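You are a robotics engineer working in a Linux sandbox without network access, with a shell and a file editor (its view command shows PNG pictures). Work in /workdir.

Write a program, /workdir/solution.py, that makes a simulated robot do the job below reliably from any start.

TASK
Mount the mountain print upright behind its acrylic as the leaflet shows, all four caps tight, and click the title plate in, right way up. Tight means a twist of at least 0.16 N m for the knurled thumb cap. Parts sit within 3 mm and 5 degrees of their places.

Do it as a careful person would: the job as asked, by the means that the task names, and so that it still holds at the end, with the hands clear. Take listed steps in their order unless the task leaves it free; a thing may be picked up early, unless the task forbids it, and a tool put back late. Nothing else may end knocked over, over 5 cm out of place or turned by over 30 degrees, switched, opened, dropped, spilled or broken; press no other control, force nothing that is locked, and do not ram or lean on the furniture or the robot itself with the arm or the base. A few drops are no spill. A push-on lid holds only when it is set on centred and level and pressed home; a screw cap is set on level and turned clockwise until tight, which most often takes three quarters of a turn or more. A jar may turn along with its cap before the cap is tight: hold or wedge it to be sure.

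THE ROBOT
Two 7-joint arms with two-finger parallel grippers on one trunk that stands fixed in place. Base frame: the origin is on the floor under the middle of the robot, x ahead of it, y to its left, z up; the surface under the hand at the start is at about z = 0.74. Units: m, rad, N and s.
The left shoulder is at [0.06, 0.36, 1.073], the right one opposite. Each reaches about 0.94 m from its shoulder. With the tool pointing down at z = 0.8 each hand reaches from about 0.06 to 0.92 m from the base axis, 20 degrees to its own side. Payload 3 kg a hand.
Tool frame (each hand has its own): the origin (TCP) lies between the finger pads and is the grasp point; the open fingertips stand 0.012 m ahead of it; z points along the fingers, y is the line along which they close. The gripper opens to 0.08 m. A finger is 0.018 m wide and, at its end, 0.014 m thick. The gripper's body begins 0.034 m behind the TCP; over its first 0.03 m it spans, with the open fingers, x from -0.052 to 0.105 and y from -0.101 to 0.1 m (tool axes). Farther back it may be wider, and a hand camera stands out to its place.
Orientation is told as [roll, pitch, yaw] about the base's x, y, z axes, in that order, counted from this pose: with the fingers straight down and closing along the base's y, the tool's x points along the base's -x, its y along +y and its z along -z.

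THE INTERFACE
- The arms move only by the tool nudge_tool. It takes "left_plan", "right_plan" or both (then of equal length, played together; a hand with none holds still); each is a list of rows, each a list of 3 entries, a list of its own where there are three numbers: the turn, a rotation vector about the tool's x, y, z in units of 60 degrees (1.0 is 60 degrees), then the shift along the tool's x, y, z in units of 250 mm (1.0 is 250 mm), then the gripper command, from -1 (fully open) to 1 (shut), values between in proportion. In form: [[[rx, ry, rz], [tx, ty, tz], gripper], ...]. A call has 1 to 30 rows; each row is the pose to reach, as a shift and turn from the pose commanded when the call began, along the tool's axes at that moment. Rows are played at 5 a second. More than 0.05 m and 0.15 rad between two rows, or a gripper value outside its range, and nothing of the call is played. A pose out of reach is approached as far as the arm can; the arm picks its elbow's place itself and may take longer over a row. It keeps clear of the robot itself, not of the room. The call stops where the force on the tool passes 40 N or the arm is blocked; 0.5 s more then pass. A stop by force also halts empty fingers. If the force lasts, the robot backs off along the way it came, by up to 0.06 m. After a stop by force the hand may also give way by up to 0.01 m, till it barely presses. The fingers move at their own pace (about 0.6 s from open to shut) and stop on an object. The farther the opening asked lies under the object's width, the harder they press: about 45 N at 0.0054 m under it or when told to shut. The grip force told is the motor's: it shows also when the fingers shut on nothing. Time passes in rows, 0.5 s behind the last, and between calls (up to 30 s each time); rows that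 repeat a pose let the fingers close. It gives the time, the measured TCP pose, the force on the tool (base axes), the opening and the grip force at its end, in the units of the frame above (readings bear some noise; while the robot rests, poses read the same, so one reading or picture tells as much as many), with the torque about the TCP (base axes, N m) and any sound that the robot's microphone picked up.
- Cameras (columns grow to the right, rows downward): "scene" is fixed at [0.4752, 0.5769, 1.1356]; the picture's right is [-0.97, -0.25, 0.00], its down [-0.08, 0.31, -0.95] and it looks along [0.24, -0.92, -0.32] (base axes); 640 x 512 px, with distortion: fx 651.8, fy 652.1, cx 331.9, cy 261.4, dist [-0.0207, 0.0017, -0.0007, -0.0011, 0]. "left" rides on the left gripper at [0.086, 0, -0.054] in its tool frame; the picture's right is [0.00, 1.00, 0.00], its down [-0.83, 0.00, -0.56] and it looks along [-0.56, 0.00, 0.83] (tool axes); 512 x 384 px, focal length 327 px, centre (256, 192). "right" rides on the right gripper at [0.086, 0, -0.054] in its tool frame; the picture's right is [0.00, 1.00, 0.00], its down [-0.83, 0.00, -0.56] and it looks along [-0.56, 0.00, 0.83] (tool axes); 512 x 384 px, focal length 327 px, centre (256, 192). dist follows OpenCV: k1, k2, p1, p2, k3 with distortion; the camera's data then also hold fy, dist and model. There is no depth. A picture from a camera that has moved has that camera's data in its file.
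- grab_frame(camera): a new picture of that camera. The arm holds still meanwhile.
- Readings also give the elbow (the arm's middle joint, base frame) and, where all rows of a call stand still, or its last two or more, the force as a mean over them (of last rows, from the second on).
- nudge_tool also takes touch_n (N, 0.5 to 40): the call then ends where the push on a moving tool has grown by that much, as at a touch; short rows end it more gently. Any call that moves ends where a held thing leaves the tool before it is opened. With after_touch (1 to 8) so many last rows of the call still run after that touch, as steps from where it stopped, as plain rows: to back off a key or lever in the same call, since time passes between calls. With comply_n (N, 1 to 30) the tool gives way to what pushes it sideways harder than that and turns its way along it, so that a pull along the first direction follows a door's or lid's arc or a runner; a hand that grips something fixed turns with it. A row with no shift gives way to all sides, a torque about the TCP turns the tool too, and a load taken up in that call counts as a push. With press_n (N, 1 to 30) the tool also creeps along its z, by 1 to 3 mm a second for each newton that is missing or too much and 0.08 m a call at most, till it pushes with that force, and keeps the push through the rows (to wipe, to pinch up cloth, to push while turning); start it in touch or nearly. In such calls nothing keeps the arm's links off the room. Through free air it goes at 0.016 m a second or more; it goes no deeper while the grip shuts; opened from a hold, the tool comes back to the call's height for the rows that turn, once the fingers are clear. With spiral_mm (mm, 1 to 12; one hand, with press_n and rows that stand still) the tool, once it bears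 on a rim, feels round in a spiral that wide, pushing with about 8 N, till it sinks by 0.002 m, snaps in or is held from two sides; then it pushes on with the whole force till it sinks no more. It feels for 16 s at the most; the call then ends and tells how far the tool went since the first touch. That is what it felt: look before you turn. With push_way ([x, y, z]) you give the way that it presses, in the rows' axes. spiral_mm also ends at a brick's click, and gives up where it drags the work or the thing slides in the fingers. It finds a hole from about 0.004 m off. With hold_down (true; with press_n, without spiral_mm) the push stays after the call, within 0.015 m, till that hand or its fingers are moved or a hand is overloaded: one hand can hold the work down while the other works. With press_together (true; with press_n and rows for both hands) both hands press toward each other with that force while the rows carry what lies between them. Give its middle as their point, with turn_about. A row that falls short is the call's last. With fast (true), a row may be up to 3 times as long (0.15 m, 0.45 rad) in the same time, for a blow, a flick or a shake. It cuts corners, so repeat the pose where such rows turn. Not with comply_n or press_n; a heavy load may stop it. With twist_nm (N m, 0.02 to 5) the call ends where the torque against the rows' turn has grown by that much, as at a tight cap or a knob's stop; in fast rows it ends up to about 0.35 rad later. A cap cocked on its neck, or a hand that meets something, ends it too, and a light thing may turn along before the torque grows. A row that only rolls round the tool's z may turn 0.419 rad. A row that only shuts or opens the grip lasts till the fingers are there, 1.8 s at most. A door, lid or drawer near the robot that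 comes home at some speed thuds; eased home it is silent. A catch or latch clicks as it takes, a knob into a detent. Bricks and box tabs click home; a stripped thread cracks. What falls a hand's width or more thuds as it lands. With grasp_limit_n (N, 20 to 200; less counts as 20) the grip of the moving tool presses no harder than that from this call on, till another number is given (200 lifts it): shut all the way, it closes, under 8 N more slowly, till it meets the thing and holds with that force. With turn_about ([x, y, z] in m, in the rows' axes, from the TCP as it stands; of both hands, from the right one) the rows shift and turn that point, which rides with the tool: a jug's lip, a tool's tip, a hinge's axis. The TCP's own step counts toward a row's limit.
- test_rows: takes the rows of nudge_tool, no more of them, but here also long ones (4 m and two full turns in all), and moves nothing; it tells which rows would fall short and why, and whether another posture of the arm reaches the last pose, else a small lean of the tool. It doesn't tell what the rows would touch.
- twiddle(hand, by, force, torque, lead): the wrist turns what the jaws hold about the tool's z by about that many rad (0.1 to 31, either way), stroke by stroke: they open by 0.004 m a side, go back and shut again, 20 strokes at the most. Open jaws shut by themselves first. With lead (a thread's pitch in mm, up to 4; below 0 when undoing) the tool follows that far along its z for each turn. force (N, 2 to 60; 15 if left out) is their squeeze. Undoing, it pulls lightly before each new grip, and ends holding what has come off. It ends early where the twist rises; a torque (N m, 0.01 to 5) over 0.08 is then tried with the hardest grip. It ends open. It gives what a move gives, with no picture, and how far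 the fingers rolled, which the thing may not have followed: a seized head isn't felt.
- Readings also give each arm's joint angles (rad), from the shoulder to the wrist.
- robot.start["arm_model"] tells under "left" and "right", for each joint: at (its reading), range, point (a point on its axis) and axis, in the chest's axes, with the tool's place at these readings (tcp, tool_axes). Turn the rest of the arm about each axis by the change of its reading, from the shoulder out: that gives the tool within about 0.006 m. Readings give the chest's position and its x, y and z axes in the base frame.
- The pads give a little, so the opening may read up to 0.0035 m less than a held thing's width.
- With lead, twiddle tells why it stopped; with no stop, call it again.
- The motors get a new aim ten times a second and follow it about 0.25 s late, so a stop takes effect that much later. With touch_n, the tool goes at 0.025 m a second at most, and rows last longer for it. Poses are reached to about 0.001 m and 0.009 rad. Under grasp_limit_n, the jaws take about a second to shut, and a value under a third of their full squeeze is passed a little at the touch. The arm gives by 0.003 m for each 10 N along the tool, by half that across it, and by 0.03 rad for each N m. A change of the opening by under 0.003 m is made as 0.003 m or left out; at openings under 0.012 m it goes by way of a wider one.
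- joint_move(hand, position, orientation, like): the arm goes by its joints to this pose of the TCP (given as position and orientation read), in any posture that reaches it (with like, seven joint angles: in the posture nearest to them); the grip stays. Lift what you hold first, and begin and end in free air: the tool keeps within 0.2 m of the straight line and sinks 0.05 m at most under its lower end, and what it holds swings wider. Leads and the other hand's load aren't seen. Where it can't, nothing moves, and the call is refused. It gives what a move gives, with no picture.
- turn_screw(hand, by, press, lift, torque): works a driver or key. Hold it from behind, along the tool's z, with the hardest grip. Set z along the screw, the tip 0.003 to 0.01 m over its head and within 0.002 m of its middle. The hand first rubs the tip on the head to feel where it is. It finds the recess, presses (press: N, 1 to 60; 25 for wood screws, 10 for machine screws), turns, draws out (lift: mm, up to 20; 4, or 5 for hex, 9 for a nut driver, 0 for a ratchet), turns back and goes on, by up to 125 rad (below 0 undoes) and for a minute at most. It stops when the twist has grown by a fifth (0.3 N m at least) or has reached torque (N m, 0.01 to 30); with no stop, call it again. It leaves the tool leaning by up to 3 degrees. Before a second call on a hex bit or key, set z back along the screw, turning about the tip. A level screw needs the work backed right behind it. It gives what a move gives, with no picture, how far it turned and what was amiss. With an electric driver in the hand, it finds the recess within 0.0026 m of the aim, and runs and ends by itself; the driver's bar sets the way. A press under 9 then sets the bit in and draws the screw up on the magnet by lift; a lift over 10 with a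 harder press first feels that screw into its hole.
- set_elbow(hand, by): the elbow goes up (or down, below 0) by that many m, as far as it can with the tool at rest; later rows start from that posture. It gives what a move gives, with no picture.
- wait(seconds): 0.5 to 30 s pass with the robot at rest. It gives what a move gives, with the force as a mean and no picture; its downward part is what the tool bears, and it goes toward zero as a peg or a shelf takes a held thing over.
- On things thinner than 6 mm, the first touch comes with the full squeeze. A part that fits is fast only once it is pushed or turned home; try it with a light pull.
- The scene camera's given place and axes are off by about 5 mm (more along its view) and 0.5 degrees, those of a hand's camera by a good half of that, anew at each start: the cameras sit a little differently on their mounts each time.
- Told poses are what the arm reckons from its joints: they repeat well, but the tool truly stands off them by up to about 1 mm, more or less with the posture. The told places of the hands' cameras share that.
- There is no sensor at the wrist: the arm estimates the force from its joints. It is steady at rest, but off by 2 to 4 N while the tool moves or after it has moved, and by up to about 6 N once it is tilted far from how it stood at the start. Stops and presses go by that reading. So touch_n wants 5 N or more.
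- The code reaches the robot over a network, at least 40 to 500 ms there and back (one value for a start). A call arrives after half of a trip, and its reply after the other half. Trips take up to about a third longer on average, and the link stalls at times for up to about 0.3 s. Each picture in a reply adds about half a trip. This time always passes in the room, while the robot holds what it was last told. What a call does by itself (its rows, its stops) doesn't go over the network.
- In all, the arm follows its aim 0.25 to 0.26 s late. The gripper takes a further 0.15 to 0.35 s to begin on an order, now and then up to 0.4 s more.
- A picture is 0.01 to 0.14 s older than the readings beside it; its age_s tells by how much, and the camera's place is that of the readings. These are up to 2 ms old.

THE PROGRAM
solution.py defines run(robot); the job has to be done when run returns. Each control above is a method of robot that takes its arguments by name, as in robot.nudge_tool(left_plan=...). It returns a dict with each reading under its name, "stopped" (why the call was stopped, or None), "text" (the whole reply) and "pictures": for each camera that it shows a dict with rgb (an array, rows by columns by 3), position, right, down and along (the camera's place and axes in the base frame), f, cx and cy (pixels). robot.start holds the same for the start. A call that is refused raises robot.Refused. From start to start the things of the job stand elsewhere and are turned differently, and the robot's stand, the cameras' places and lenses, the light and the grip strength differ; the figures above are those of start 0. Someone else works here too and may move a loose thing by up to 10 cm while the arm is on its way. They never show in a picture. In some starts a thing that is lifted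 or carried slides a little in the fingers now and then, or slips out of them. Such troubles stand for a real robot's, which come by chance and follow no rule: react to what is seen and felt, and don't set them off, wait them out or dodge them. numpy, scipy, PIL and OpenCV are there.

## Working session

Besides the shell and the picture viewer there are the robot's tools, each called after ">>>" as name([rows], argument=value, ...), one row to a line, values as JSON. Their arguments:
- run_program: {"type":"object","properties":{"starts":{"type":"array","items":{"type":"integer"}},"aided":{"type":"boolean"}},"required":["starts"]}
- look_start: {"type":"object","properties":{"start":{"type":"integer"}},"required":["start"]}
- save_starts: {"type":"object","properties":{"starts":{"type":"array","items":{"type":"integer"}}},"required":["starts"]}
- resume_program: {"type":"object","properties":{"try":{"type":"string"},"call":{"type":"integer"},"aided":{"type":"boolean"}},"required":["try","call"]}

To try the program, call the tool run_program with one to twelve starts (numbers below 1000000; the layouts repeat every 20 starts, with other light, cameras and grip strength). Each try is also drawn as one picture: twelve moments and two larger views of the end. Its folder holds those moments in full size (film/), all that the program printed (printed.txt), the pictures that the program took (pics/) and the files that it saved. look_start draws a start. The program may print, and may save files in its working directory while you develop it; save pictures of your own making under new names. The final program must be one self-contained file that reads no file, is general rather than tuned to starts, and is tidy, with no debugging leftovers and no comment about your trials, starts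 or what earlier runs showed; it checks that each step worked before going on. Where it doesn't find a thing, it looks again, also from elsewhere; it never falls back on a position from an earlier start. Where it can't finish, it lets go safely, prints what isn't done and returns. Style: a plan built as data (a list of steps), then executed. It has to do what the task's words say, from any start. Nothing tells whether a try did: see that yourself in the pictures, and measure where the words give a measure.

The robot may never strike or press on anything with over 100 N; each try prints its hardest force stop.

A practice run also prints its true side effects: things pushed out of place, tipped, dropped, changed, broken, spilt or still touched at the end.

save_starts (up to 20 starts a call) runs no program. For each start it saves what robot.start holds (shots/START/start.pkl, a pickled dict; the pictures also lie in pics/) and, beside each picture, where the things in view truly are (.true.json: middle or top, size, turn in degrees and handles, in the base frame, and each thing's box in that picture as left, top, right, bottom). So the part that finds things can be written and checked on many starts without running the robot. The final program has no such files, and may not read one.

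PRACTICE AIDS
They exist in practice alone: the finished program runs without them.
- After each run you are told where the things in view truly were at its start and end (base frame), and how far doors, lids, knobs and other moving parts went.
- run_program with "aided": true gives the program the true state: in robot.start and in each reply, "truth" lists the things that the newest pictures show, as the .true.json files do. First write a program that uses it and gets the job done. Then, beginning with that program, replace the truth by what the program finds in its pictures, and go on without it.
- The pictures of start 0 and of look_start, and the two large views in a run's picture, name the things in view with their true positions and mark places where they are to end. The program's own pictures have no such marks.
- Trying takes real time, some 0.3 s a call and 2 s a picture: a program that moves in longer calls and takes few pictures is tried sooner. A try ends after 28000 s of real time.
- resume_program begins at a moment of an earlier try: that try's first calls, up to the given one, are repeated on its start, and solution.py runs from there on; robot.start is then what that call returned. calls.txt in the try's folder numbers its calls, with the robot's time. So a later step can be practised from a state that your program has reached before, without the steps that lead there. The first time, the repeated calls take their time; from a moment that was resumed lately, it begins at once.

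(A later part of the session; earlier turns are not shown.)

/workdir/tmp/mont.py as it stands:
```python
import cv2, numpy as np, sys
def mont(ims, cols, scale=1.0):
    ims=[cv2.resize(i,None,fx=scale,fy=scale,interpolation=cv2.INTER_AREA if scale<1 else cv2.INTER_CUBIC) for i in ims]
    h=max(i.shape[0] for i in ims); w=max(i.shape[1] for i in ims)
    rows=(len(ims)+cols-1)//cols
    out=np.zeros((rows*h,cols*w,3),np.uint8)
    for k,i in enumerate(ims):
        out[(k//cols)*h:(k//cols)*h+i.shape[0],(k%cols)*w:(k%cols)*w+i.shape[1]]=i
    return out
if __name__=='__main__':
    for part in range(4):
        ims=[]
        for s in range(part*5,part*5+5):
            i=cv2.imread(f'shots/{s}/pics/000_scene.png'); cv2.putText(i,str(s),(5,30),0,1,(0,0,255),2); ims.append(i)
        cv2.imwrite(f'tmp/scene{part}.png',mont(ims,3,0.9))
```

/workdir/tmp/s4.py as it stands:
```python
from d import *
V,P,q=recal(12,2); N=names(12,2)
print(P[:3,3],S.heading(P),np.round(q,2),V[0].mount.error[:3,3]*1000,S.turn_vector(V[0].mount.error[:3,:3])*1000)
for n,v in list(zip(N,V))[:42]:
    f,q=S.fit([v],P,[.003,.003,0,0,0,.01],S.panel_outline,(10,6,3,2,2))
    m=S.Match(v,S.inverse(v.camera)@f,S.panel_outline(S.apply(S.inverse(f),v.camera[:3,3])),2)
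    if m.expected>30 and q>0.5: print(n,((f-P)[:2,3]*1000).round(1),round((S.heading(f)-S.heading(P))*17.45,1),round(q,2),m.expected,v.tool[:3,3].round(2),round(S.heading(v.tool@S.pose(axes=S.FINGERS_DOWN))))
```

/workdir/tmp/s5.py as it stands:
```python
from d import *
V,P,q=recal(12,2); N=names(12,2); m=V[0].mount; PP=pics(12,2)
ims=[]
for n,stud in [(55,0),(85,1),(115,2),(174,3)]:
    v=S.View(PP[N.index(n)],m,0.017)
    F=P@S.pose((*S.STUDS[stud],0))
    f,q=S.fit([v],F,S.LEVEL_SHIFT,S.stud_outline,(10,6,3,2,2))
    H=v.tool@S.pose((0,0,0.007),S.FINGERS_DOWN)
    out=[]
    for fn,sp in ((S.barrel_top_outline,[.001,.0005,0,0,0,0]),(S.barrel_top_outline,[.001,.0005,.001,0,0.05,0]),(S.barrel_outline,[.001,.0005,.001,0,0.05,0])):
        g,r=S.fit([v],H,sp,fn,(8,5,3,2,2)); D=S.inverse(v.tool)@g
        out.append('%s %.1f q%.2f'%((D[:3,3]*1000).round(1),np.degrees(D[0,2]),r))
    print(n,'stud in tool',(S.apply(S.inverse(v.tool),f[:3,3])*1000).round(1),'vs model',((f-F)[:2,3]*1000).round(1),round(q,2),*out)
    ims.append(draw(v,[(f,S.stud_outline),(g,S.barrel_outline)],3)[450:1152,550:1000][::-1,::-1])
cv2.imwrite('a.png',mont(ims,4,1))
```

```bash
cd /workdir && cat src/k_sheets.py src/l_title.py src/m_plan.py dev/dbg.py dev/quick.py tmp/sim.py tmp/ed.py tmp/v.py
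```

```text
# ---------------------------------------------------------------------------
# The print and the acrylic. The hand's body is too wide to come in level, so
# the pads take the near edge at a slant and roll flat as the edge rises.
# ---------------------------------------------------------------------------
BITE = 0.013
RAISED_TILT, CARRY_TILT, THREADING_TILT, PARTING_TILT = 36, 25, 20, 35
HOLE_X = STUDS[0][0] - SHEET_SEAT[0]


def wedge_opening(wedge, skew):
    """The opening at which pads that stand at a wedge angle to a sheet both touch it."""
    depth = BITE * math.cos(rad(skew)) + 0.0085 * abs(math.sin(rad(skew)))
    return (SHEET_THICK + depth * math.sin(rad(wedge))) / math.cos(rad(wedge))


def pinch(sheet, wedge, skew, opening=None):
    """The tool pose that has a sheet's near edge on the lower pad, at a wedge angle and turned by skew."""
    opening = wedge_opening(wedge, skew) if opening is None else opening
    pads = about_y(wedge)
    axes = pads @ about_z(skew) @ about_y(-90) @ about_z(-math.copysign(90, skew)) @ FINGERS_DOWN
    edge = np.array([-SHEET_HALF[0], 0, -SHEET_THICK])
    return sheet @ pose(edge + pads[:, 2] * opening / 2 + axes[:, 2] * (BITE - FINGER_TIP), axes)


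def tipped(sheet, hinge, degrees):
    """A sheet with its near edge raised about a line across it."""
    return sheet @ pose(hinge, about_y(degrees)) @ pose(-np.asarray(hinge))


def take_sheet(hands, part, skew):
    arm, bench = hands.arm, hands.bench
    sheet = part.frame
    for wedge in range(62, 73, 2):
        grasp, opening = pinch(sheet, wedge, skew), wedge_opening(wedge, skew) + 0.010
        before = shifted(grasp, -0.025 * sheet[:3, 0])
        if min(bench.clearance(tool, opening, part) for tool in arm.line(before, grasp, 0.008)) > -0.0035:
            break
    hands.travel(shifted(before, UP * 0.03), opening)
    arm.move(before, step=0.01)
    arm.settle(before)
    stopped = arm.move(grasp, step=0.005, touch_n=TOUCH + 3)
    arm.grip(SHUT, grasp_limit_n=20)
    debug('shut', wedge, stopped, arm.opening, opening - 0.01)
    rests_end = bench.point(RESTS[0] + REST_HALF, apply(inverse(bench.panel), part.point)[1])
    hinge = (apply(inverse(sheet), rests_end)[0], 0, -SHEET_THICK)
    wedges = [wedge]
    while wedges[-1] > 0:
        closing = wedge_opening(wedges[-1], skew) - wedge_opening(wedges[-1] - 1, skew)
        wedges.append(max(0.0, wedges[-1] - 0.0006 / closing))
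    stopped = arm.play([pinch(tipped(sheet, hinge, RAISED_TILT * (1 - left / wedge)), left, skew) for left in wedges])
    arm.grip(SHUT, grasp_limit_n=200)
    debug('raised', stopped, arm.opening, arm.force)
    bench.loose.remove(part)
    return inverse(pinch(np.eye(4), 0, skew))


def over_far_studs(bench, height, tilt):
    """A tilted sheet whose far holes are on the axes of their studs, at a height over the panel."""
    return tipped(bench.frame(*SHEET_SEAT, height + SHEET_THICK / 2), (HOLE_X, 0, -SHEET_THICK / 2), tilt)


def sheet_in_hand(hands, held):
    """How the sheet that hovers over the studs sits in the hand, as the helper sees it, or None."""
    views = hands.watch()
    frame, _ = sweep(views, hands.arm.tool @ held, sheet_outline, 0.015, 0.001, np.arange(-9, 9.1, 0.75))
    frame, share = fit(views, frame, [0.002, 0.002, 0.001, 0.01, 0.01, 0.02], sheet_outline, (4, 3, 2, 2), 1.2)
    d = inverse(hands.arm.tool @ held) @ frame
    debug('in hand', d[:3, 3] * 1000, np.degrees(turn_vector(d[:3, :3])), share)
    return inverse(hands.arm.tool) @ frame if share > 0.5 else None


def lay_sheet(hands, held, floor, skew, error=(0, 0)):
    """Set the far holes just short of their studs, then let the near edge sink on the lower finger as the hand opens.

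    The sheet glides forward a little as it comes free, till the studs catch in the holes.
    """
    arm, bench = hands.arm, hands.bench
    correction = inverse(pinch(np.eye(4), 0, skew) @ held)
    span = HOLE_X + SHEET_HALF[0]
    stages = np.linspace(0, 1, 17)
    edges = STUD_HEIGHT + np.interp(stages, (0, 1), (span * math.sin(rad(CARRY_TILT)), 0.012))
    openings = np.interp(stages, (0, 0.75), (SHEET_THICK, FULL_OPENING))
    slopes = np.interp(stages, (0.75, 1), (CARRY_TILT, PARTING_TILT))
    shorts = np.interp(stages, (0, 0.75), (0.004, 0))
    poses = []
    for edge, opening, slope, short in zip(edges, openings, slopes, shorts):
        height = np.clip(edge - span * math.sin(rad(THREADING_TILT)), floor + SHEET_THICK / 2, STUD_HEIGHT)
        tilt = math.degrees(math.asin((edge - height) / span))
        sheet = shifted(over_far_studs(bench, height, tilt), -short * bench.panel[:3, 0] + [*error, 0])
        poses.append(pinch(sheet @ correction, slope - tilt, skew, opening))
    debug('rooms', np.array([bench.clearance(p, w) for p, w in zip(poses, openings)][::4]))
    arm.move(shifted(poses[0], UP * 0.006), step=0.005, twist=0.03)
    arm.settle(shifted(poses[0], UP * 0.006), 0.0002)
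    arm.play([shifted(poses[0], UP * 0.003), poses[0]])
    spy(hands, 'on tips')
    arm.play(poses[2:], openings[2:])
    spy(hands, 'low')
    back = shifted(arm.tool, -0.025 * bench.panel[:3, 0])
    arm.move(back, step=0.002)
    arm.move(shifted(back, UP * 0.05), step=0.01)
    spy(hands, 'back')


def square_up(hands, beyond):
    """Nudge a sheet that lies on the stud tips into line, edge by edge, with the sides of the open fingers."""
    arm, bench = hands.arm, hands.bench
    for bearing in (0, 90, 180, 270):
        outward = bench.panel[:3, :3] @ about_z(bearing)[:, 0]
        edge = bench.point(*SHEET_SEAT, STUD_HEIGHT + SHEET_THICK) + outward * (SHEET_HALF[bearing % 180 // 90] - beyond)
        options = []
        for side in (1, -1):
            for lean in (0, 8, 16, 22):
                axes = hand_axes(heading(bench.panel) + bearing + 90 * (1 - side), -side * lean)
                options.append((lean / 15, pose(edge - axes @ [side * 0.009, 0, 0.005] + outward * 0.022, axes)))
        start = hands.choose(options, FULL_OPENING)
        if start is None:
            debug('no push', bearing)
            continue
        hands.travel(shifted(start, UP * 0.02), FULL_OPENING)
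        if not arm.move(start, step=0.005, touch_n=TOUCH):
            arm.settle(start)
            arm.move(shifted(start, -0.022 * outward), step=0.0015, touch_n=TOUCH)
            spy(hands, bearing)
        arm.move(shifted(start, -0.015 * outward), shifted(start, UP * 0.03), step=0.01)


def sheet_is_down(hands, floor):
    """Whether the sheet's middle is felt where it would be if it lay on its seat."""
    middle = hands.bench.frame(*SHEET_SEAT, floor + SHEET_THICK)
    return abs(hands.feel_height(middle, 0.028) - middle[2, 3]) < 0.0018


def mount_sheet(hands, kind, floor, skew, error=(0, 0)):
    arm, bench = hands.arm, hands.bench
    hands.refresh_panel()
    part = bench.nearest(kind, bench.point(0, 0))
    if part is None:
        raise Trouble(f"the {kind} was lost")
    x, y, _ = apply(inverse(bench.panel), part.point)
    frame = find_sheet([hands.survey_view(x, y)], part.frame)
    if frame is None:
        raise Trouble(f"the {kind} was not found")
    part.frame = frame
    held = take_sheet(hands, part, skew)
    hover = over_far_studs(bench, STUD_HEIGHT + 0.016, CARRY_TILT) @ inverse(held)
    arm.go(shifted(arm.tool, UP * 0.03), shifted(hover, bench.panel[:3, 1] * y + UP * 0.008), step=0.01, twist=0.05)
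    arm.go(shifted(hover, UP * 0.008), hover, step=0.02)
    held = sheet_in_hand(hands, held)
    if held is None:
        raise Trouble(f"the {kind} is not in the hand")
    spy(hands, 'hover')
    lay_sheet(hands, held, floor, skew, error)
    hands.park(hands.left)
    for beyond in (0, 0.001, None):
        if sheet_is_down(hands, floor):
            break
        if beyond is None:
            raise Trouble(f"the {kind} does not go down over the studs")
        square_up(hands, beyond)
    bench.mounted.append(Part(kind, bench.frame(*SHEET_SEAT, floor + SHEET_THICK)))


# ---------------------------------------------------------------------------
# The title plate
# ---------------------------------------------------------------------------
CLICK_PUSH = 30


def locate_title(hands):
    """The loose title plate with its full pose, from close views across it."""
    bench = hands.bench
    part = hands.locate("title", bench.point(*TITLE_SEAT))
    views = []
    for turned in (0, 180, 90, -90):
        view = hands.look_at(part.point, 0.16, part, heading(part.frame) + turned)
        views += [view] if view is not None else []
        frame = fit_title(bench, views[-3:])
        if frame is not None:
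            part.frame = frame
            debug('title at', apply(inverse(bench.panel), frame[:3, 3]), round(heading(frame)), round(angle_between(frame[:3, 2], UP)))
            return part
    raise Mishap("the title plate was not seen clearly")


def title_offset(bench, frame):
    """The title plate's height above its seat if its pins are over their holes the right way round, else None."""
    offset = inverse(bench.frame(*TITLE_SEAT, TITLE_HEIGHT)) @ frame
    in_line = np.linalg.norm(offset[:2, 3]) < 0.0025 and np.linalg.norm(turn_vector(offset[:3, :3])) < rad(6)
    return offset[2, 3] if in_line else None


def fetch_title(hands, part):
    """Take the title plate by its ends, which leaves the fingers room beside the sheets."""
    seat = hands.bench.frame(*TITLE_SEAT, TITLE_HEIGHT + 0.0013)

    def can_be_set_in(grasp):
        tool = seat @ inverse(part.frame) @ grasp
        return hands.arm.within_range(tool) and hands.bench.clearance(tool, FULL_OPENING, part) > 0.001

    try:
        take(hands, part, [option for option in title_grasps(part, (0, 180)) if can_be_set_in(option[1])], 2 * TITLE_HALF[1])
    except NoRoom:
        try:
            take(hands, part, title_grasps(part, (0, 180)), 2 * TITLE_HALF[1])
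        except NoRoom:
            take(hands, part, title_grasps(part, (90, -90)), 2 * TITLE_HALF[0])
        raise Mishap("the title plate has to be set down anew first") from None


def set_title_in(hands):
    """Lower the held plate's pins into their holes."""
    arm, load = hands.arm, hands.load
    target = hands.bench.frame(*TITLE_SEAT, TITLE_HEIGHT + 0.0013)
    hands.carry(shifted(target @ inverse(load.frame), UP * (TITLE_PINS + 0.012)))
    measure_load(hands, arm.look())
    tool = target @ inverse(load.frame)
    arm.move(shifted(tool, UP * (TITLE_PINS + 0.001)), twist=0.05)
    arm.settle(shifted(tool, UP * (TITLE_PINS + 0.001)), 0.0002)
    arm.move(tool, step=0.002, touch_n=TOUCH + 3)
    debug('   down', (arm.tool - tool)[:3, 3] * 1000, arm.force)
    if arm.tool[2, 3] - tool[2, 3] > TITLE_PINS - 0.0035:
        arm.play([arm.aim] * 3, press_n=8, spiral_mm=3, push_way=(arm.tool[:3, :3].T @ -UP).tolist())
        debug('   SPIRAL', (arm.tool - tool)[:3, 3] * 1000)
    check_load(hands)
    if arm.tool[2, 3] - tool[2, 3] > TITLE_PINS - 0.0035:
        raise Mishap("the title plate's pins did not find their holes")
    let_go(hands)


def press_title(hands):
    """Push the plate home with the shut fingertips. Returns whether it was heard to snap in."""
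    arm = hands.arm
    tips = pose(hands.bench.point(*TITLE_SEAT, TITLE_HEIGHT + FINGER_TIP), hand_axes(heading(hands.panel)))
    hands.travel(shifted(tips, UP * 0.014), SHUT)
    arm.move(shifted(tips, -UP * 0.003), step=0.002, touch_n=TOUCH)
    heard = arm.heard
    debug('   touch', (arm.tool - tips)[2, 3] * 1000, arm.heard)
    arm.play([arm.aim] * 12, press_n=CLICK_PUSH)
    heard += arm.heard
    debug('   press', (arm.tool - tips)[2, 3] * 1000, arm.force, arm.heard)
    arm.move(shifted(tips, UP * 0.014), step=0.005)
    return "snap" in heard


def mount_title(hands):
    bench = hands.bench
    hands.refresh_panel()
    part = locate_title(hands)
    if title_offset(bench, part.frame) is None:
        fetch_title(hands, part)
        set_title_in(hands)
    else:
        bench.loose.remove(part)
    snapped = press_title(hands)
    seat = bench.frame(*TITLE_SEAT, TITLE_HEIGHT)
    gap = hands.feel_height(seat) + LABEL_RISE - seat[2, 3]
    bench.loose.append(Part("title", seat))
    offset = title_offset(bench, locate_title(hands).frame)
    debug('   title gap', gap * 1000, offset, snapped)
    if offset is None or gap > (0.0012 if snapped else 0.0004):
        raise Mishap("the title plate is not home")


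# ---------------------------------------------------------------------------
# The plan
# ---------------------------------------------------------------------------
ATTEMPTS = 8
CORNERS = dict(zip(("top left", "top right", "bottom left", "bottom right"), STUDS))
PLAN = [
    ("find the panel", Hands.find_bench, ()),
    ("set up the left camera", Hands.brief_left, ()),
    ("find the parts", Hands.take_stock, ()),
    *[(f"put a barrel on the {corner} stud", mount_barrel, (stud,)) for corner, stud in CORNERS.items()],
    ("lay the print on the barrels", mount_sheet, ("print", BARREL_HEIGHT, -25)),
    ("lay the acrylic on the print", mount_sheet, ("acrylic", BARREL_HEIGHT + SHEET_THICK, 25)),
    *[(f"screw a cap tight on the {corner} stud", mount_cap, (stud,)) for corner, stud in CORNERS.items()],
    ("click the title plate in", mount_title, ()),
]


def carry_out(hands, action, arguments):
    """Do one step. Each step checks its own result, and is begun again after a mishap."""
    mishap = None
    for _ in range(ATTEMPTS):
        try:
            if mishap:
                recover(hands)
            hands.work_with(hands.right)
            action(hands, *arguments)
            return
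        except Mishap as error:
            debug('MISHAP', error)
            mishap = error
    raise mishap


def withdraw(hands):
    """Set down whatever is still held, and take both hands clear of the work."""
    try:
        if hands.load:
            recover(hands)
    except (Trouble, hands.arm.robot.Refused) as error:
        print(f"Could not set the part down: {error}.")
    for arm in (hands.arm, hands.left, hands.right):
        try:
            hands.park(arm)
        except (Trouble, arm.robot.Refused) as error:
            print(f"Could not park the {arm.side} arm: {error}.")


def run(robot):
    hands = Hands(robot)
    watch(hands)
    for index, (name, action, arguments) in enumerate(PLAN):
        try:
            debug('##', name, hands.time)
            carry_out(hands, action, arguments)
        except (Trouble, robot.Refused) as error:
            print(f"Stopped, as {error}. Not done: {'; '.join(step[0] for step in PLAN[index:])}.")
            break
    else:
        print("The frame is assembled.")
    withdraw(hands)
    summary(hands)


import sys, traceback
np.set_printoptions(precision=3,suppress=True,linewidth=200)
LOG=[]
def debug(*a):
    s=' '.join(str(np.round(x,4) if isinstance(x,(float,np.floating)) else x) for x in a)
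    LOG.append(s); open('log.txt','a').write(s+'\n')
def truth(robot,name,cam='scene'):
    t=robot.grab_frame(camera=cam).get('truth',[])
    return [(x['centre'],x['yaw'],x['tilt']) for x in t if x['name'].startswith(name)]
SPY={'name':'mount','cam':'scene','on':False}
def spy(h,tag):
    if SPY['on']: debug('  spy',tag,truth(h.arm.robot,SPY['name'],SPY['cam']),h.arm.force,h.arm.opening)
def watch(h):
    """log stops and the least elbow room"""
    h.least=[1,None]; h.time=0; h.calls=0
    for arm in (h.right,h.left):
        def read(r,arm=arm,orig=arm.read):
            h.time=r.get('time'); h.calls+=1
            st=r['stopped']
            if st and not any(k in st for k in ('as much as was asked','twist','torque','it sank','turns too hard')):
                debug('STOP',h.time,arm.side,st[:130],np.array(r[arm.side+'_position']),[f.name for f in traceback.extract_stack()[-6:-1]])
            for k in ([r['heard']] if r.get('heard') else []):
                debug('SOUND',k,h.time,[f.name for f in traceback.extract_stack()[-5:-1]])
            st=orig(r)
            if arm is h.right and h.bench:
                room=arm.linkage.elbow_room(arm.joints,h.rack)
                if room<h.least[0]: h.least=[round(room,3),arm.tool[:3,3].round(3)]
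            return st
        arm.read=read
def summary(h):
    debug('time',h.time,'elbow',h.least)
    keys=('STOP','DETOUR','MISHAP','SPIRAL','SLID','LEFT','HIGH','REFUSED','SOUND')
    print({k:n for k in keys for n in [sum(k in l for l in LOG)] if n})
_watch=watch
def watch(h):
    _watch(h)
    class Proxy:
        def __init__(s,r): s.r=r
        def __getattr__(s,k): return getattr(s.r,k)
        def joint_move(s,**k):
            a=getattr(h,k['hand']); j0=a.joints
            r=s.r.joint_move(**k); j1=np.array(r[k['hand']+'_joint angles'])
            open('joints.txt','a').write(f"{r['time']} {k['hand']} {j0.round(2)} -> {np.round(k['like'],2)} {'' if np.abs(j1-k['like']).max()<0.1 else 'GOT '+str(j1.round(2))}\n")
            return r
    for arm in (h.right,h.left): arm.robot=Proxy(arm.robot)
def quick(robot,P=(0.675,-0.326,0.767),sheets=2):
    h=Hands(robot); watch(h)
    h.park(h.left)
    h.travel(pose((0.58,-0.36,WORK_HEIGHT+0.36),hand_axes(0,12)),FULL_OPENING)
    b=h.bench=Bench(pose(P),30)
    views=[h.panel_view(*v) for v in CALIBRATION_VIEWS]
    b.panel,sh=calibrate(views,b.panel,[.004,.004,0,0,0,.02],covered_panel_outline)
    debug(b.panel[:3,3],np.array(sh))
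    if sheets==2: b.mounted=[Part('acrylic',b.frame(*SHEET_SEAT,0.026))]
    return h
from d import *
import pickle
class R:
    class Refused(Exception): pass
def hands(s):
    r=R(); r.start=pickle.load(open(f'/workdir/shots/{s}/start.pkl','rb')); r.start.setdefault('stopped',None)
    h=S.Hands(r); h.bench=S.Bench(S.pose(origin(s)+[0.02,0,0.767]),30)
    h.trace=[]
    for a in (h.right,h.left):
        def setj(j,a=a): a.joints=np.array(j); a.tool=a.aim=a.linkage.forward(a.joints)[0]
        def play(poses,opening=None,a=a,setj=setj,**k):
            j=a.joints
            for p in poses: j=a.linkage.toward(j,p)
            setj(j)
            if opening is not None: a.opening=float(np.ravel(opening)[-1])
        a.play=play; a.setj=setj; a.read=lambda x:None; a.look=lambda:None
    def jm(hand,like,**k):
        a=getattr(h,hand); path=[a.linkage.forward(q)[0][:3,3] for q in np.linspace(a.joints,like,15)]
        h.trace.append((a.joints.round(2),np.round(like,2),round(a.linkage.margin([a.joints,np.array(like)],h.rack),3),round(min(p[2] for p in path)-min(path[0][2],path[-1][2]),3)))
        a.setj(like)
    r.joint_move=jm
    return h
def sub(f,a,b):
    p='/workdir/src/'+f; s=open(p).read(); assert s.count(a)>=1,(f,a); open(p,'w').write(s.replace(a,b))
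def between(f,a,b,new):
    p='/workdir/src/'+f; s=open(p).read(); i=s.index(a); j=s.index(b,i+1) if b else len(s); open(p,'w').write(s[:i]+new+s[j:])
import cv2,sys,glob,os
from mont import mont
# usage: v.py run cols scale rot cam [ids or a:b index slice]  env CROP=x0,y0,x1,y1
rs=sys.argv[1].split("_"); run=glob.glob(f"/workdir/runs/{int(rs[0]):03d}_"+("start"+rs[1] if len(rs)>1 else "*"))[0]; cols=int(sys.argv[2]); sc=float(sys.argv[3]); ro=int(sys.argv[4]); cam=sys.argv[5]
fs=sorted(glob.glob(f'{run}/pics/*_{cam}.png' if cam!='any' else f'{run}/pics/*.png'),key=lambda f:int(os.path.basename(f).split('_')[0]))
sel=[]
for a in sys.argv[6:]:
    if ':' in a:
        x=[int(v) if v else None for v in a.split(':')]; sel+=fs[slice(*x)]
    else: sel+=[f for f in fs if int(os.path.basename(f).split('_')[0])==int(a)]
ims=[]
for f in sel:
    i=cv2.imread(f)
    if ro and 'scene' not in f: i=cv2.rotate(i,cv2.ROTATE_180)
    if os.environ.get('CROP'):
        x0,y0,x1,y1=map(int,os.environ['CROP'].split(',')); i=i[y0:y1,x0:x1].copy()
    cv2.putText(i,os.path.basename(f)[:-4],(3,12),0,0.4,(0,0,255),1); ims.append(i)
cv2.imwrite('/workdir/tmp/a.png',mont(ims,cols,sc))
```

```bash
cd /workdir && cat dev/s4.py dev/s5.py; for r in runs/030* runs/031*; do echo $r; cat $r/log.txt | cut -c1-200 | tail -40; done
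```

```text
def run(robot):
    h=Hands(robot); arm=h.arm; L=h.helper
    L.go(PARKING)
    arm.go(pose((0.55,-0.36,1.1),hand_axes(0)))
    for eye,t in (((0.62,0.1,1.25),(0.2,-0.7,1.25)),((0.68,-0.1,1.15),(0.2,-0.7,1.25))):
        try: L.go(camera_pose(np.array(eye),t),step=0.02)
        except Trouble as e: print(e)
        L.look()
    L.go(PARKING)
    for eye,t in (((0.68,-0.1,1.15),(0.2,0.7,1.15)),):
        try: arm.go(camera_pose(np.array(eye),t),step=0.02)
        except Trouble as e: print(e)
        arm.look()
def run(robot):
    h=Hands(robot); arm=h.arm; wedge,skew=64,-25
    arm.asked=wedge_opening(wedge,skew)+0.01
    sheet=arm.tool@inverse(pinch(np.eye(4),wedge,skew))
    def say(tag,want):
        t=truth(robot,'mount')[0]
        print(tag,'open %.1f/%.1f'%(arm.opening*1000,want*1000),np.array(t[0]),t[2],arm.force,((arm.tool-arm.aim)[:3,3]*1000).round(1))
    print(sheet[:3,3]); say('start',arm.asked)
    arm.grip(SHUT,grasp_limit_n=20); say('shut',wedge_opening(wedge,skew))
    hinge=(0.04,0,-SHEET_THICK); wedges=[wedge]
    while wedges[-1] > 0:
        closing = wedge_opening(wedges[-1], skew) - wedge_opening(wedges[-1] - 1, skew)
        wedges.append(max(0.0, wedges[-1] - 0.0006 / closing))
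    for i in range(0,len(wedges),7):
        ws=wedges[i:i+7]
        arm.play([pinch(tipped(sheet, hinge, RAISED_TILT * (1 - left / wedge)), left, skew) for left in ws])
        say('%.0f'%ws[-1],wedge_opening(ws[-1],skew))
runs/030_start0
runs/031_start0
cat: runs/031_start0/log.txt: No such file or directory
```

```bash
cd /workdir && for r in runs/02[89]*; do echo $r; grep -E "^(shut|raised|in hand|rooms)" $r/log.txt | cut -c1-170; done
```

```text
runs/028_start1
runs/028_start3
runs/028_start6
shut 62 None 0.0304 0.0353
raised None 0.0026 [-0.1  0.6 -0.1]
in hand [ 1.139  0.451 -1.441] [0.08  0.467 1.541] 0.725
rooms [0.008 0.008 0.009 0.009 0.006]
shut 68 None 0.0362 0.0461
raised None 0.0026 [-1.2 -2.3  0.6]
in hand [ 1.345 -2.933 -1.663] [ 0.014  0.488 -0.438] 0.7368
rooms [0.008 0.009 0.009 0.009 0.002]
runs/028_start9
shut 62 None 0.0296 0.0353
raised None 0.0026 [ 0.8 -0.7  1.7]
in hand [ 0.799 -2.02  -0.898] [0.171 0.322 0.786] 0.7536
rooms [0.008 0.008 0.008 0.009 0.006]
shut 66 None 0.0359 0.0419
raised None 0.0026 [0.2 0.  1.6]
in hand [ 0.202 -3.406 -1.439] [ 0.027  0.457 -0.628] 0.7302
rooms [0.008 0.008 0.009 0.009 0.001]
runs/029_start0
shut 64 None 0.0329 0.0384
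raised None 0.0 [-0.5 -0.8  0.4]
in hand [-5.555 -4.245  0.257] [-0.113  0.236 -0.097] 0.378
runs/029_start1
shut 64 None 0.0308 0.0384
raised None 0.0024 [-0.9 -0.1 -0.9]
in hand [ 6.192 -0.107 -2.814] [0.651 1.446 0.18 ] 0.7458
rooms [0.009 0.009 0.009 0.009 0.006]
shut 68 None 0.0353 0.0461
raised None 0.0024 [-1.9  0.4 -3.8]
in hand [-1.967 -0.9   -0.802] [ 0.459  0.263 -0.349] 0.5922
rooms [0.007 0.008 0.008 0.009 0.   ]
runs/029_start10
shut 62 None 0.0288 0.0353
raised None 0.0025 [-2.   0.  -2.7]
in hand [ 2.287 -0.33   0.041] [0.098 0.49  0.293] 0.7901
rooms [0.007 0.007 0.008 0.008 0.005]
shut 68 None 0.0386 0.0461
raised None 0.0025 [ 1.7  3.  -1.9]
in hand [ 0.453 -1.868 -0.436] [ 0.037  0.526 -0.93 ] 0.7415
rooms [0.007 0.007 0.008 0.008 0.   ]
runs/029_start11
runs/029_start12
shut 62 None 0.0313 0.0353
raised None 0.0 [ 2.4 -0.9 -1.9]
in hand [-4.415 -9.39  -0.124] [ 0.439 -0.362  0.431] 0.335
runs/029_start13
shut 62 None 0.0308 0.0353
raised None 0.0026 [ 2.2 -0.6  0.3]
in hand [ 0.756  0.623 -0.517] [0.109 0.465 1.196] 0.7894
rooms [0.007 0.007 0.008 0.008 0.005]
shut 68 None 0.0381 0.0461
raised None 0.0026 [-1.5  0.6 -0.2]
in hand [ 1.741 -1.733 -0.676] [-0.018  0.609 -0.937] 0.7061
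rooms [0.007 0.008 0.008 0.008 0.   ]
runs/029_start3
shut 62 None 0.0284 0.0353
raised None 0.0027 [-2.7 -1.3 -1.3]
in hand [ 1.921 -1.085  0.673] [0.068 0.215 0.67 ] 0.725
rooms [0.007 0.007 0.008 0.008 0.005]
shut 68 None 0.039 0.0461
raised None 0.0027 [-2.3  0.5 -1.2]
in hand [ 1.406 -2.833  0.292] [ 0.185  0.065 -0.814] 0.6628
rooms [0.008 0.008 0.008 0.009 0.   ]
runs/029_start4
shut 64 None 0.0333 0.0384
raised None 0.0027 [-1.1 -0.1 -2.1]
in hand [ 0.682  0.468 -0.614] [0.134 0.334 0.34 ] 0.7372
rooms [0.008 0.008 0.008 0.009 0.006]
shut 68 None 0.0377 0.0461
raised None 0.0027 [-0.9 -0.7 -3.6]
in hand [ 0.993 -1.692 -0.149] [ 0.043  0.448 -1.089] 0.7387
rooms [0.007 0.007 0.008 0.008 0.   ]
runs/029_start5
shut 62 None 0.0289 0.0353
raised None 0.0026 [-0.5  1.8 -0.6]
in hand [ 6.423  2.304 -0.24 ] [-0.042  1.161  1.118] 0.7512
rooms [0.008 0.007 0.008 0.008 0.005]
shut 62 None 0.0282 0.0353
raised None 0.0026 [-3.4  3.9 -0.5]
in hand [ 3.088 -0.67  -0.095] [-0.353  0.525 -0.012] 0.7324
rooms [0.008 0.008 0.008 0.008 0.   ]
runs/029_start8
shut 62 None 0.0302 0.0353
raised None 0.0026 [-4.5 -4.9 -0.2]
in hand [1.698 0.968 0.238] [-0.037  0.409  1.428] 0.7292
rooms [0.007 0.007 0.007 0.008 0.005]
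shut 68 None 0.0362 0.0461
raised None 0.0026 [-3.  -1.2 -0.5]
in hand [ 2.164 -1.022 -0.193] [ 0.009  0.471 -0.454] 0.7131
rooms [0.007 0.008 0.008 0.008 0.   ]
```

```bash
cd /workdir && for r in runs/030* runs/031*; do echo $r; ls $r; cat $r/printed.txt | cut -c1-200 | tail -40; done; cat tmp/d.py; sed -n 255,262p runs/029_start0/calls.txt | cut -c1-200
```

```text
runs/030_start0
calls.txt
film
film.png
pics
printed.txt
solution.py
[ 0.779 -0.037  0.776]
start open 48.8/48.4 [ 0.805 -0.037  0.775] 0 [-1.6 -0.4  0.4] [0. 0. 0.]
shut open 0.0/38.4 [ 0.803 -0.037  0.785] 14 [-2.8  0.4  1.1] [0.5 0.3 0.1]
62 open 0.0/34.7 [ 0.803 -0.037  0.782] 9 [-1.   0.3  0.8] [ 0.3 -0.1  0.2]
58 open 0.0/30.4 [ 0.804 -0.037  0.777] 2 [-0.9 -0.3  0.2] [ 0.3 -0.4  0. ]
54 open 0.0/26.2 [ 0.804 -0.037  0.775] 0 [-1.4  0.5 -0.4] [ 0.8  0.2 -0.3]
49 open 0.0/22.0 [ 0.804 -0.037  0.775] 0 [-0.7 -0.7 -0.3] [ 0.9 -0.   0.1]
42 open 0.0/17.8 [ 0.804 -0.037  0.775] 0 [-1.5 -0.2  0.5] [ 0.4 -0.2 -0.3]
33 open 0.0/13.6 [ 0.804 -0.037  0.775] 0 [-1.3  0.6 -0.8] [ 0.7 -0.2 -0.2]
22 open 0.0/9.4 [ 0.804 -0.037  0.775] 0 [-1.6 -0.6 -1.1] [ 0.3  0.5 -0.3]
8 open 0.0/5.2 [ 0.804 -0.037  0.775] 0 [-0.8 -1.3 -1.1] [ 0.9  0.  -0.1]
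0 open 0.0/3.0 [ 0.804 -0.037  0.775] 0 [-0.8 -0.4  0.6] [ 1.1  0.3 -0.5]
runs/031_start0
calls.txt
film
film.png
pics
printed.txt
solution.py
[ 0.805 -0.037  0.776]
start open 48.8/48.4 [ 0.805 -0.037  0.775] 0 [-2.1 -0.5 -0.9] [0. 0. 0.]
shut open 32.6/38.4 [ 0.809 -0.036  0.777] 2 [-1.9  0.7  4.9] [0.6 1.2 3.3]
62 open 29.8/34.7 [ 0.809 -0.036  0.778] 4 [ 0.4 -0.4  3.9] [0.8 0.9 3.4]
58 open 26.5/30.4 [ 0.808 -0.035  0.779] 5 [-1.9 -0.7  2.7] [0.6 1.2 2.8]
54 open 23.0/26.2 [ 0.808 -0.035  0.78 ] 7 [-2.5 -0.5  3.7] [0.9 1.1 2.4]
49 open 10.5/22.0 [ 0.818 -0.035  0.779] 6 [-2.   0.1  0.5] [-0.2  0.9  0.2]
Traceback (most recent call last):
  File "solution.py", line 2118, in run
    arm.play([pinch(tipped(sheet, hinge, RAISED_TILT * (1 - left / wedge)), left, skew) for left in ws])
    ~~~~~~~~^^^^^^^^^^^^^^^^^^^^^^^^^^^^^^^^^^^^^^^^^^^^^^^^^^^^^^^^^^^^^^^^^^^^^^^^^^^^^^^^^^^^^^^^^^^^
  File "solution.py", line 520, in play
    stopped = self.read(self.robot.nudge_tool(**self._plan(part, openings[first:first + 30]), **options))
  File "solution.py", line 464, in read
    raise Mishap("a part slipped out of the fingers")
<run_path>.Mishap: a part slipped out of the fingers
import sys,glob,json,os,numpy as np,cv2,types
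from mont import mont
np.set_printoptions(precision=4,suppress=True,linewidth=200)
def build(parts=None):
    fs=sorted(glob.glob('/workdir/src/*.py'))
    src=''.join(open(f).read() for f in fs)
    open('/workdir/tmp/built.py','w').write(src)
    m=types.ModuleType('S'); exec(compile(src,'/workdir/tmp/built.py','exec'),m.__dict__); return m
S=build()
def pic(f):
    j=json.load(open(f[:-4]+'.json')); j['rgb']=cv2.imread(f)[:,:,::-1].copy(); return j
def pics(run,start,cam='right'):
    fs=sorted(glob.glob(f'/workdir/runs/{run:03d}_start{start}/pics/*_{cam}.png'),key=lambda f:int(os.path.basename(f).split('_')[0]))
    return [pic(f) for f in fs]
def things(s):
    seen={}
    for c in ['scene','left','right']:
        for t in json.load(open(f'/workdir/shots/{s%20}/pics/000_{c}.true.json'))['things']: seen[(t['name'],tuple(t['centre']))]=t
    return list(seen.values())
def origin(s):
    ac=[t for t in things(s) if t['name'].startswith('acry')][0]['centre']
    return np.array([ac[0]-0.05,ac[1]+0.29,0])
def draw(v,items,sc=2,box=None):
    im=cv2.resize(np.clip(v.rgb[:,:,::-1],0,255).astype(np.uint8),None,fx=sc,fy=sc,interpolation=cv2.INTER_CUBIC)
    allp=[]
    for frame,fn in items:
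        ol=fn(S.apply(S.inverse(frame),v.camera[:3,3])); px=v.project(S.apply(frame,ol[:,:3])); allp.append(px)
        for p,ok in zip(px,v.shows(px)):
            if ok: cv2.circle(im,tuple(np.rint((p+0.5)*sc-0.5).astype(int)),1,(0,0,255),-1)
    if box:
        c=np.clip(np.vstack(allp).mean(0),box,[512-box,384-box]).astype(int)
        im=im[(c[1]-box)*sc:(c[1]+box)*sc,(c[0]-box)*sc:(c[0]+box)*sc]
    return im
def calibrated(run,s,sl=slice(8,None)):
    m=S.Mount(); V=[S.View(p,m,0.08) for p in pics(run,s)]
    C=V[sl]
    if s==0: C=C[:-1]
    P=S.pose(origin(s)+[0.02,0,0.766])
    told=[S.inverse(v.told) for v in C]
    x,q=S.solve(C,lambda x,i:S.inverse(S.varied(np.eye(4),x[:6]))@told[i]@S.varied(P,x[6:]),[.004]*3+[.008]*3+[.01]*3+[0,0,.03],S.panel_outline,(14,8,4,3,2,2))
    m.error=S.varied(np.eye(4),x[:6])
    return V,S.varied(P,x[6:]),q
def runviews(run,s,cam='right',m=None):
    m=m or S.Mount(); P=pics(run,s,cam); return [S.View(p,m,0.08) for p in P]
def names(run,start,cam='right'):
    return [int(os.path.basename(f).split('_')[0]) for f in sorted(glob.glob(f'/workdir/runs/{run:03d}_start{start}/pics/*_{cam}.png'),key=lambda f:int(os.path.basename(f).split('_')[0]))]
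def recal(run,s):
    V=runviews(run,s); k=0 if names(run,s)[0] else 1
    P,hue=S.find_panel(V[k])
    for n in range(1,6): P,q=S.calibrate(V[k+1:k+1+n],P,[.008]*3+[0,0,.03])
    return V,P,q
255 400.7 s nudge_tool
256 401.8 s nudge_tool
257 402.9 s nudge_tool
258 405.0 s nudge_tool
259 411.1 s nudge_tool
260 417.8 s nudge_tool
261 424.5 s nudge_tool
262 425.8 s nudge_tool
```

```bash
cd /workdir && for r in runs/02[6-9]*; do echo $r; grep -E -B1 "MISHAP|SLID|left the tool" $r/log.txt | grep -v '^--' | cut -c1-260; done
```

```text
runs/026_start7
   in hand [-0.081 -0.    -0.927] 2.9 0.98
   SLID
   title gap 1.3 0.0012
MISHAP the title plate is not home
   sight [-1.141  0.237  0.128] 0.5
MISHAP the title is not where it was seen
   title gap 1.3 0.0014
MISHAP the title plate is not home
   title gap 1.0 0.0009
MISHAP the title plate is not home
   sight [-0.544 -0.155  0.063] 0.5
MISHAP the title is not where it was seen
   sight [-1.018  0.111  0.109] 0.5
MISHAP the title is not where it was seen
   title gap 1.3 0.0014
MISHAP the title plate is not home
   sight [ 0.754 -0.042  0.08 ] 0.5
MISHAP the title is not where it was seen
runs/027_start7
runs/028_start1
runs/028_start3
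runs/028_start6
   in hand [-0.887  0.081 -1.658] 0.1 1.0
   SLID
runs/028_start9
runs/029_start0
   in hand [ 0.078 -0.306 -1.819] 0.2 1.0
   SLID
   in hand [ 0.378 -0.363 -2.009] 0.1 0.96
   SLID
   in hand [ 0.242 -0.305 -1.919] 0.1 1.0
   SLID
   in hand [-2.308 -0.462  0.695] 4.9 0.68
   SLID
   SPIRAL [ 1.694 -1.769 13.477]
MISHAP the barrel did not go onto its stud
   in hand [ 0.379 -0.298 -1.755] 0.0 1.0
   SLID
runs/029_start1
   in hand [-0.743  0.142 -2.125] 0.1 0.94
   SLID
   in hand [-0.554  0.254 -1.974] 1.9 0.89
   SLID
   sight [-0.67   0.296 -0.   ] 1.0
STOP 1381.7 right stopped in row 5 (right hand): the held thing left the tool; the commanded pose is now the measured one [ 0.58  -0.425  0.805] ['mount_title', 'fetch_title', 'take', 'move', 'play']
MISHAP a part slipped out of the fingers
   in hand [-0.336 -0.001 -1.81 ] 1.0 1.0
   SLID
runs/029_start10
   sight [-0.764  1.873  0.   ] 0.06
MISHAP the barrel is not where it was seen
STOP 1420.8 right stopped (right hand): the force on the tool passed its limit at 40 N (the readings are from after the stop); the commanded pose is [ 0.565 -0.473  0.841] ['mount_cap', 'cap_gap', 'feel_height', 'travel', 'swing_to']
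MISHAP the right arm was stopped on its way
runs/029_start11
   sight [ 3.281 -1.402  0.   ] 0.03
MISHAP the barrel is not where it was seen
   in hand [-0.859  0.094 -1.616] 0.0 1.0
   SLID
runs/029_start12
   in hand [ 1.004 -0.233 -1.644] 0.0 0.99
   SLID
   in hand [ 0.339 -0.184 -1.83 ] 0.0 0.98
   SLID
   in hand [ 0.496 -0.223 -1.755] 0.1 1.0
   SLID
runs/029_start13
   sight [0. 0. 0.] 0.0
MISHAP the cap is not where it was seen
STOP 1327.6 right stopped (right hand): the arm was blocked; the commanded pose is now the measured one [ 0.641 -0.393  0.875] ['mount_cap', 'cap_gap', 'feel_height', 'travel', 'swing_to']
MISHAP the right arm was stopped on its way
runs/029_start3
   in hand [-1.725  0.298 -0.984] 0.2 1.0
   SLID
   in hand [-0.473  0.274 -1.767] 0.1 0.94
   SLID
   in hand [-0.482  0.312 -1.876] 0.1 1.0
   SLID
STOP 1143.1 right stopped (right hand): the arm was blocked (upper arm on something outside); the commanded pose is now the measured one [ 0.64  -0.383  0.871] ['mount_cap', 'cap_gap', 'feel_height', 'travel', 'swing_to']
MISHAP the right arm was stopped on its way
   in hand [-0.001 -0.    -0.839] 1.9 1.0
   SLID
runs/029_start4
   sight [-0.064 -0.215  0.   ] 1.0
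STOP 173.1 right stopped in row 10 (right hand): the held thing left the tool; the commanded pose is now the measured one [ 0.632 -0.153  0.836] ['onto_stud', 'carry', 'go', 'move', 'play']
MISHAP a part slipped out of the fingers
   sight [-1.611  0.94   0.   ] 0.01
MISHAP the barrel is not where it was seen
runs/029_start5
   sight [ 0.843 -0.047  0.   ] 0.05
MISHAP the barrel is not where it was seen
runs/029_start8
   in hand [ 0.088  0.028 -1.826] 0.0 1.0
   SLID
   in hand [ 0.621  0.062 -1.89 ] 0.0 0.95
   SLID
   in hand [-0.615  0.26  -1.803] 2.7 0.89
   SLID
```

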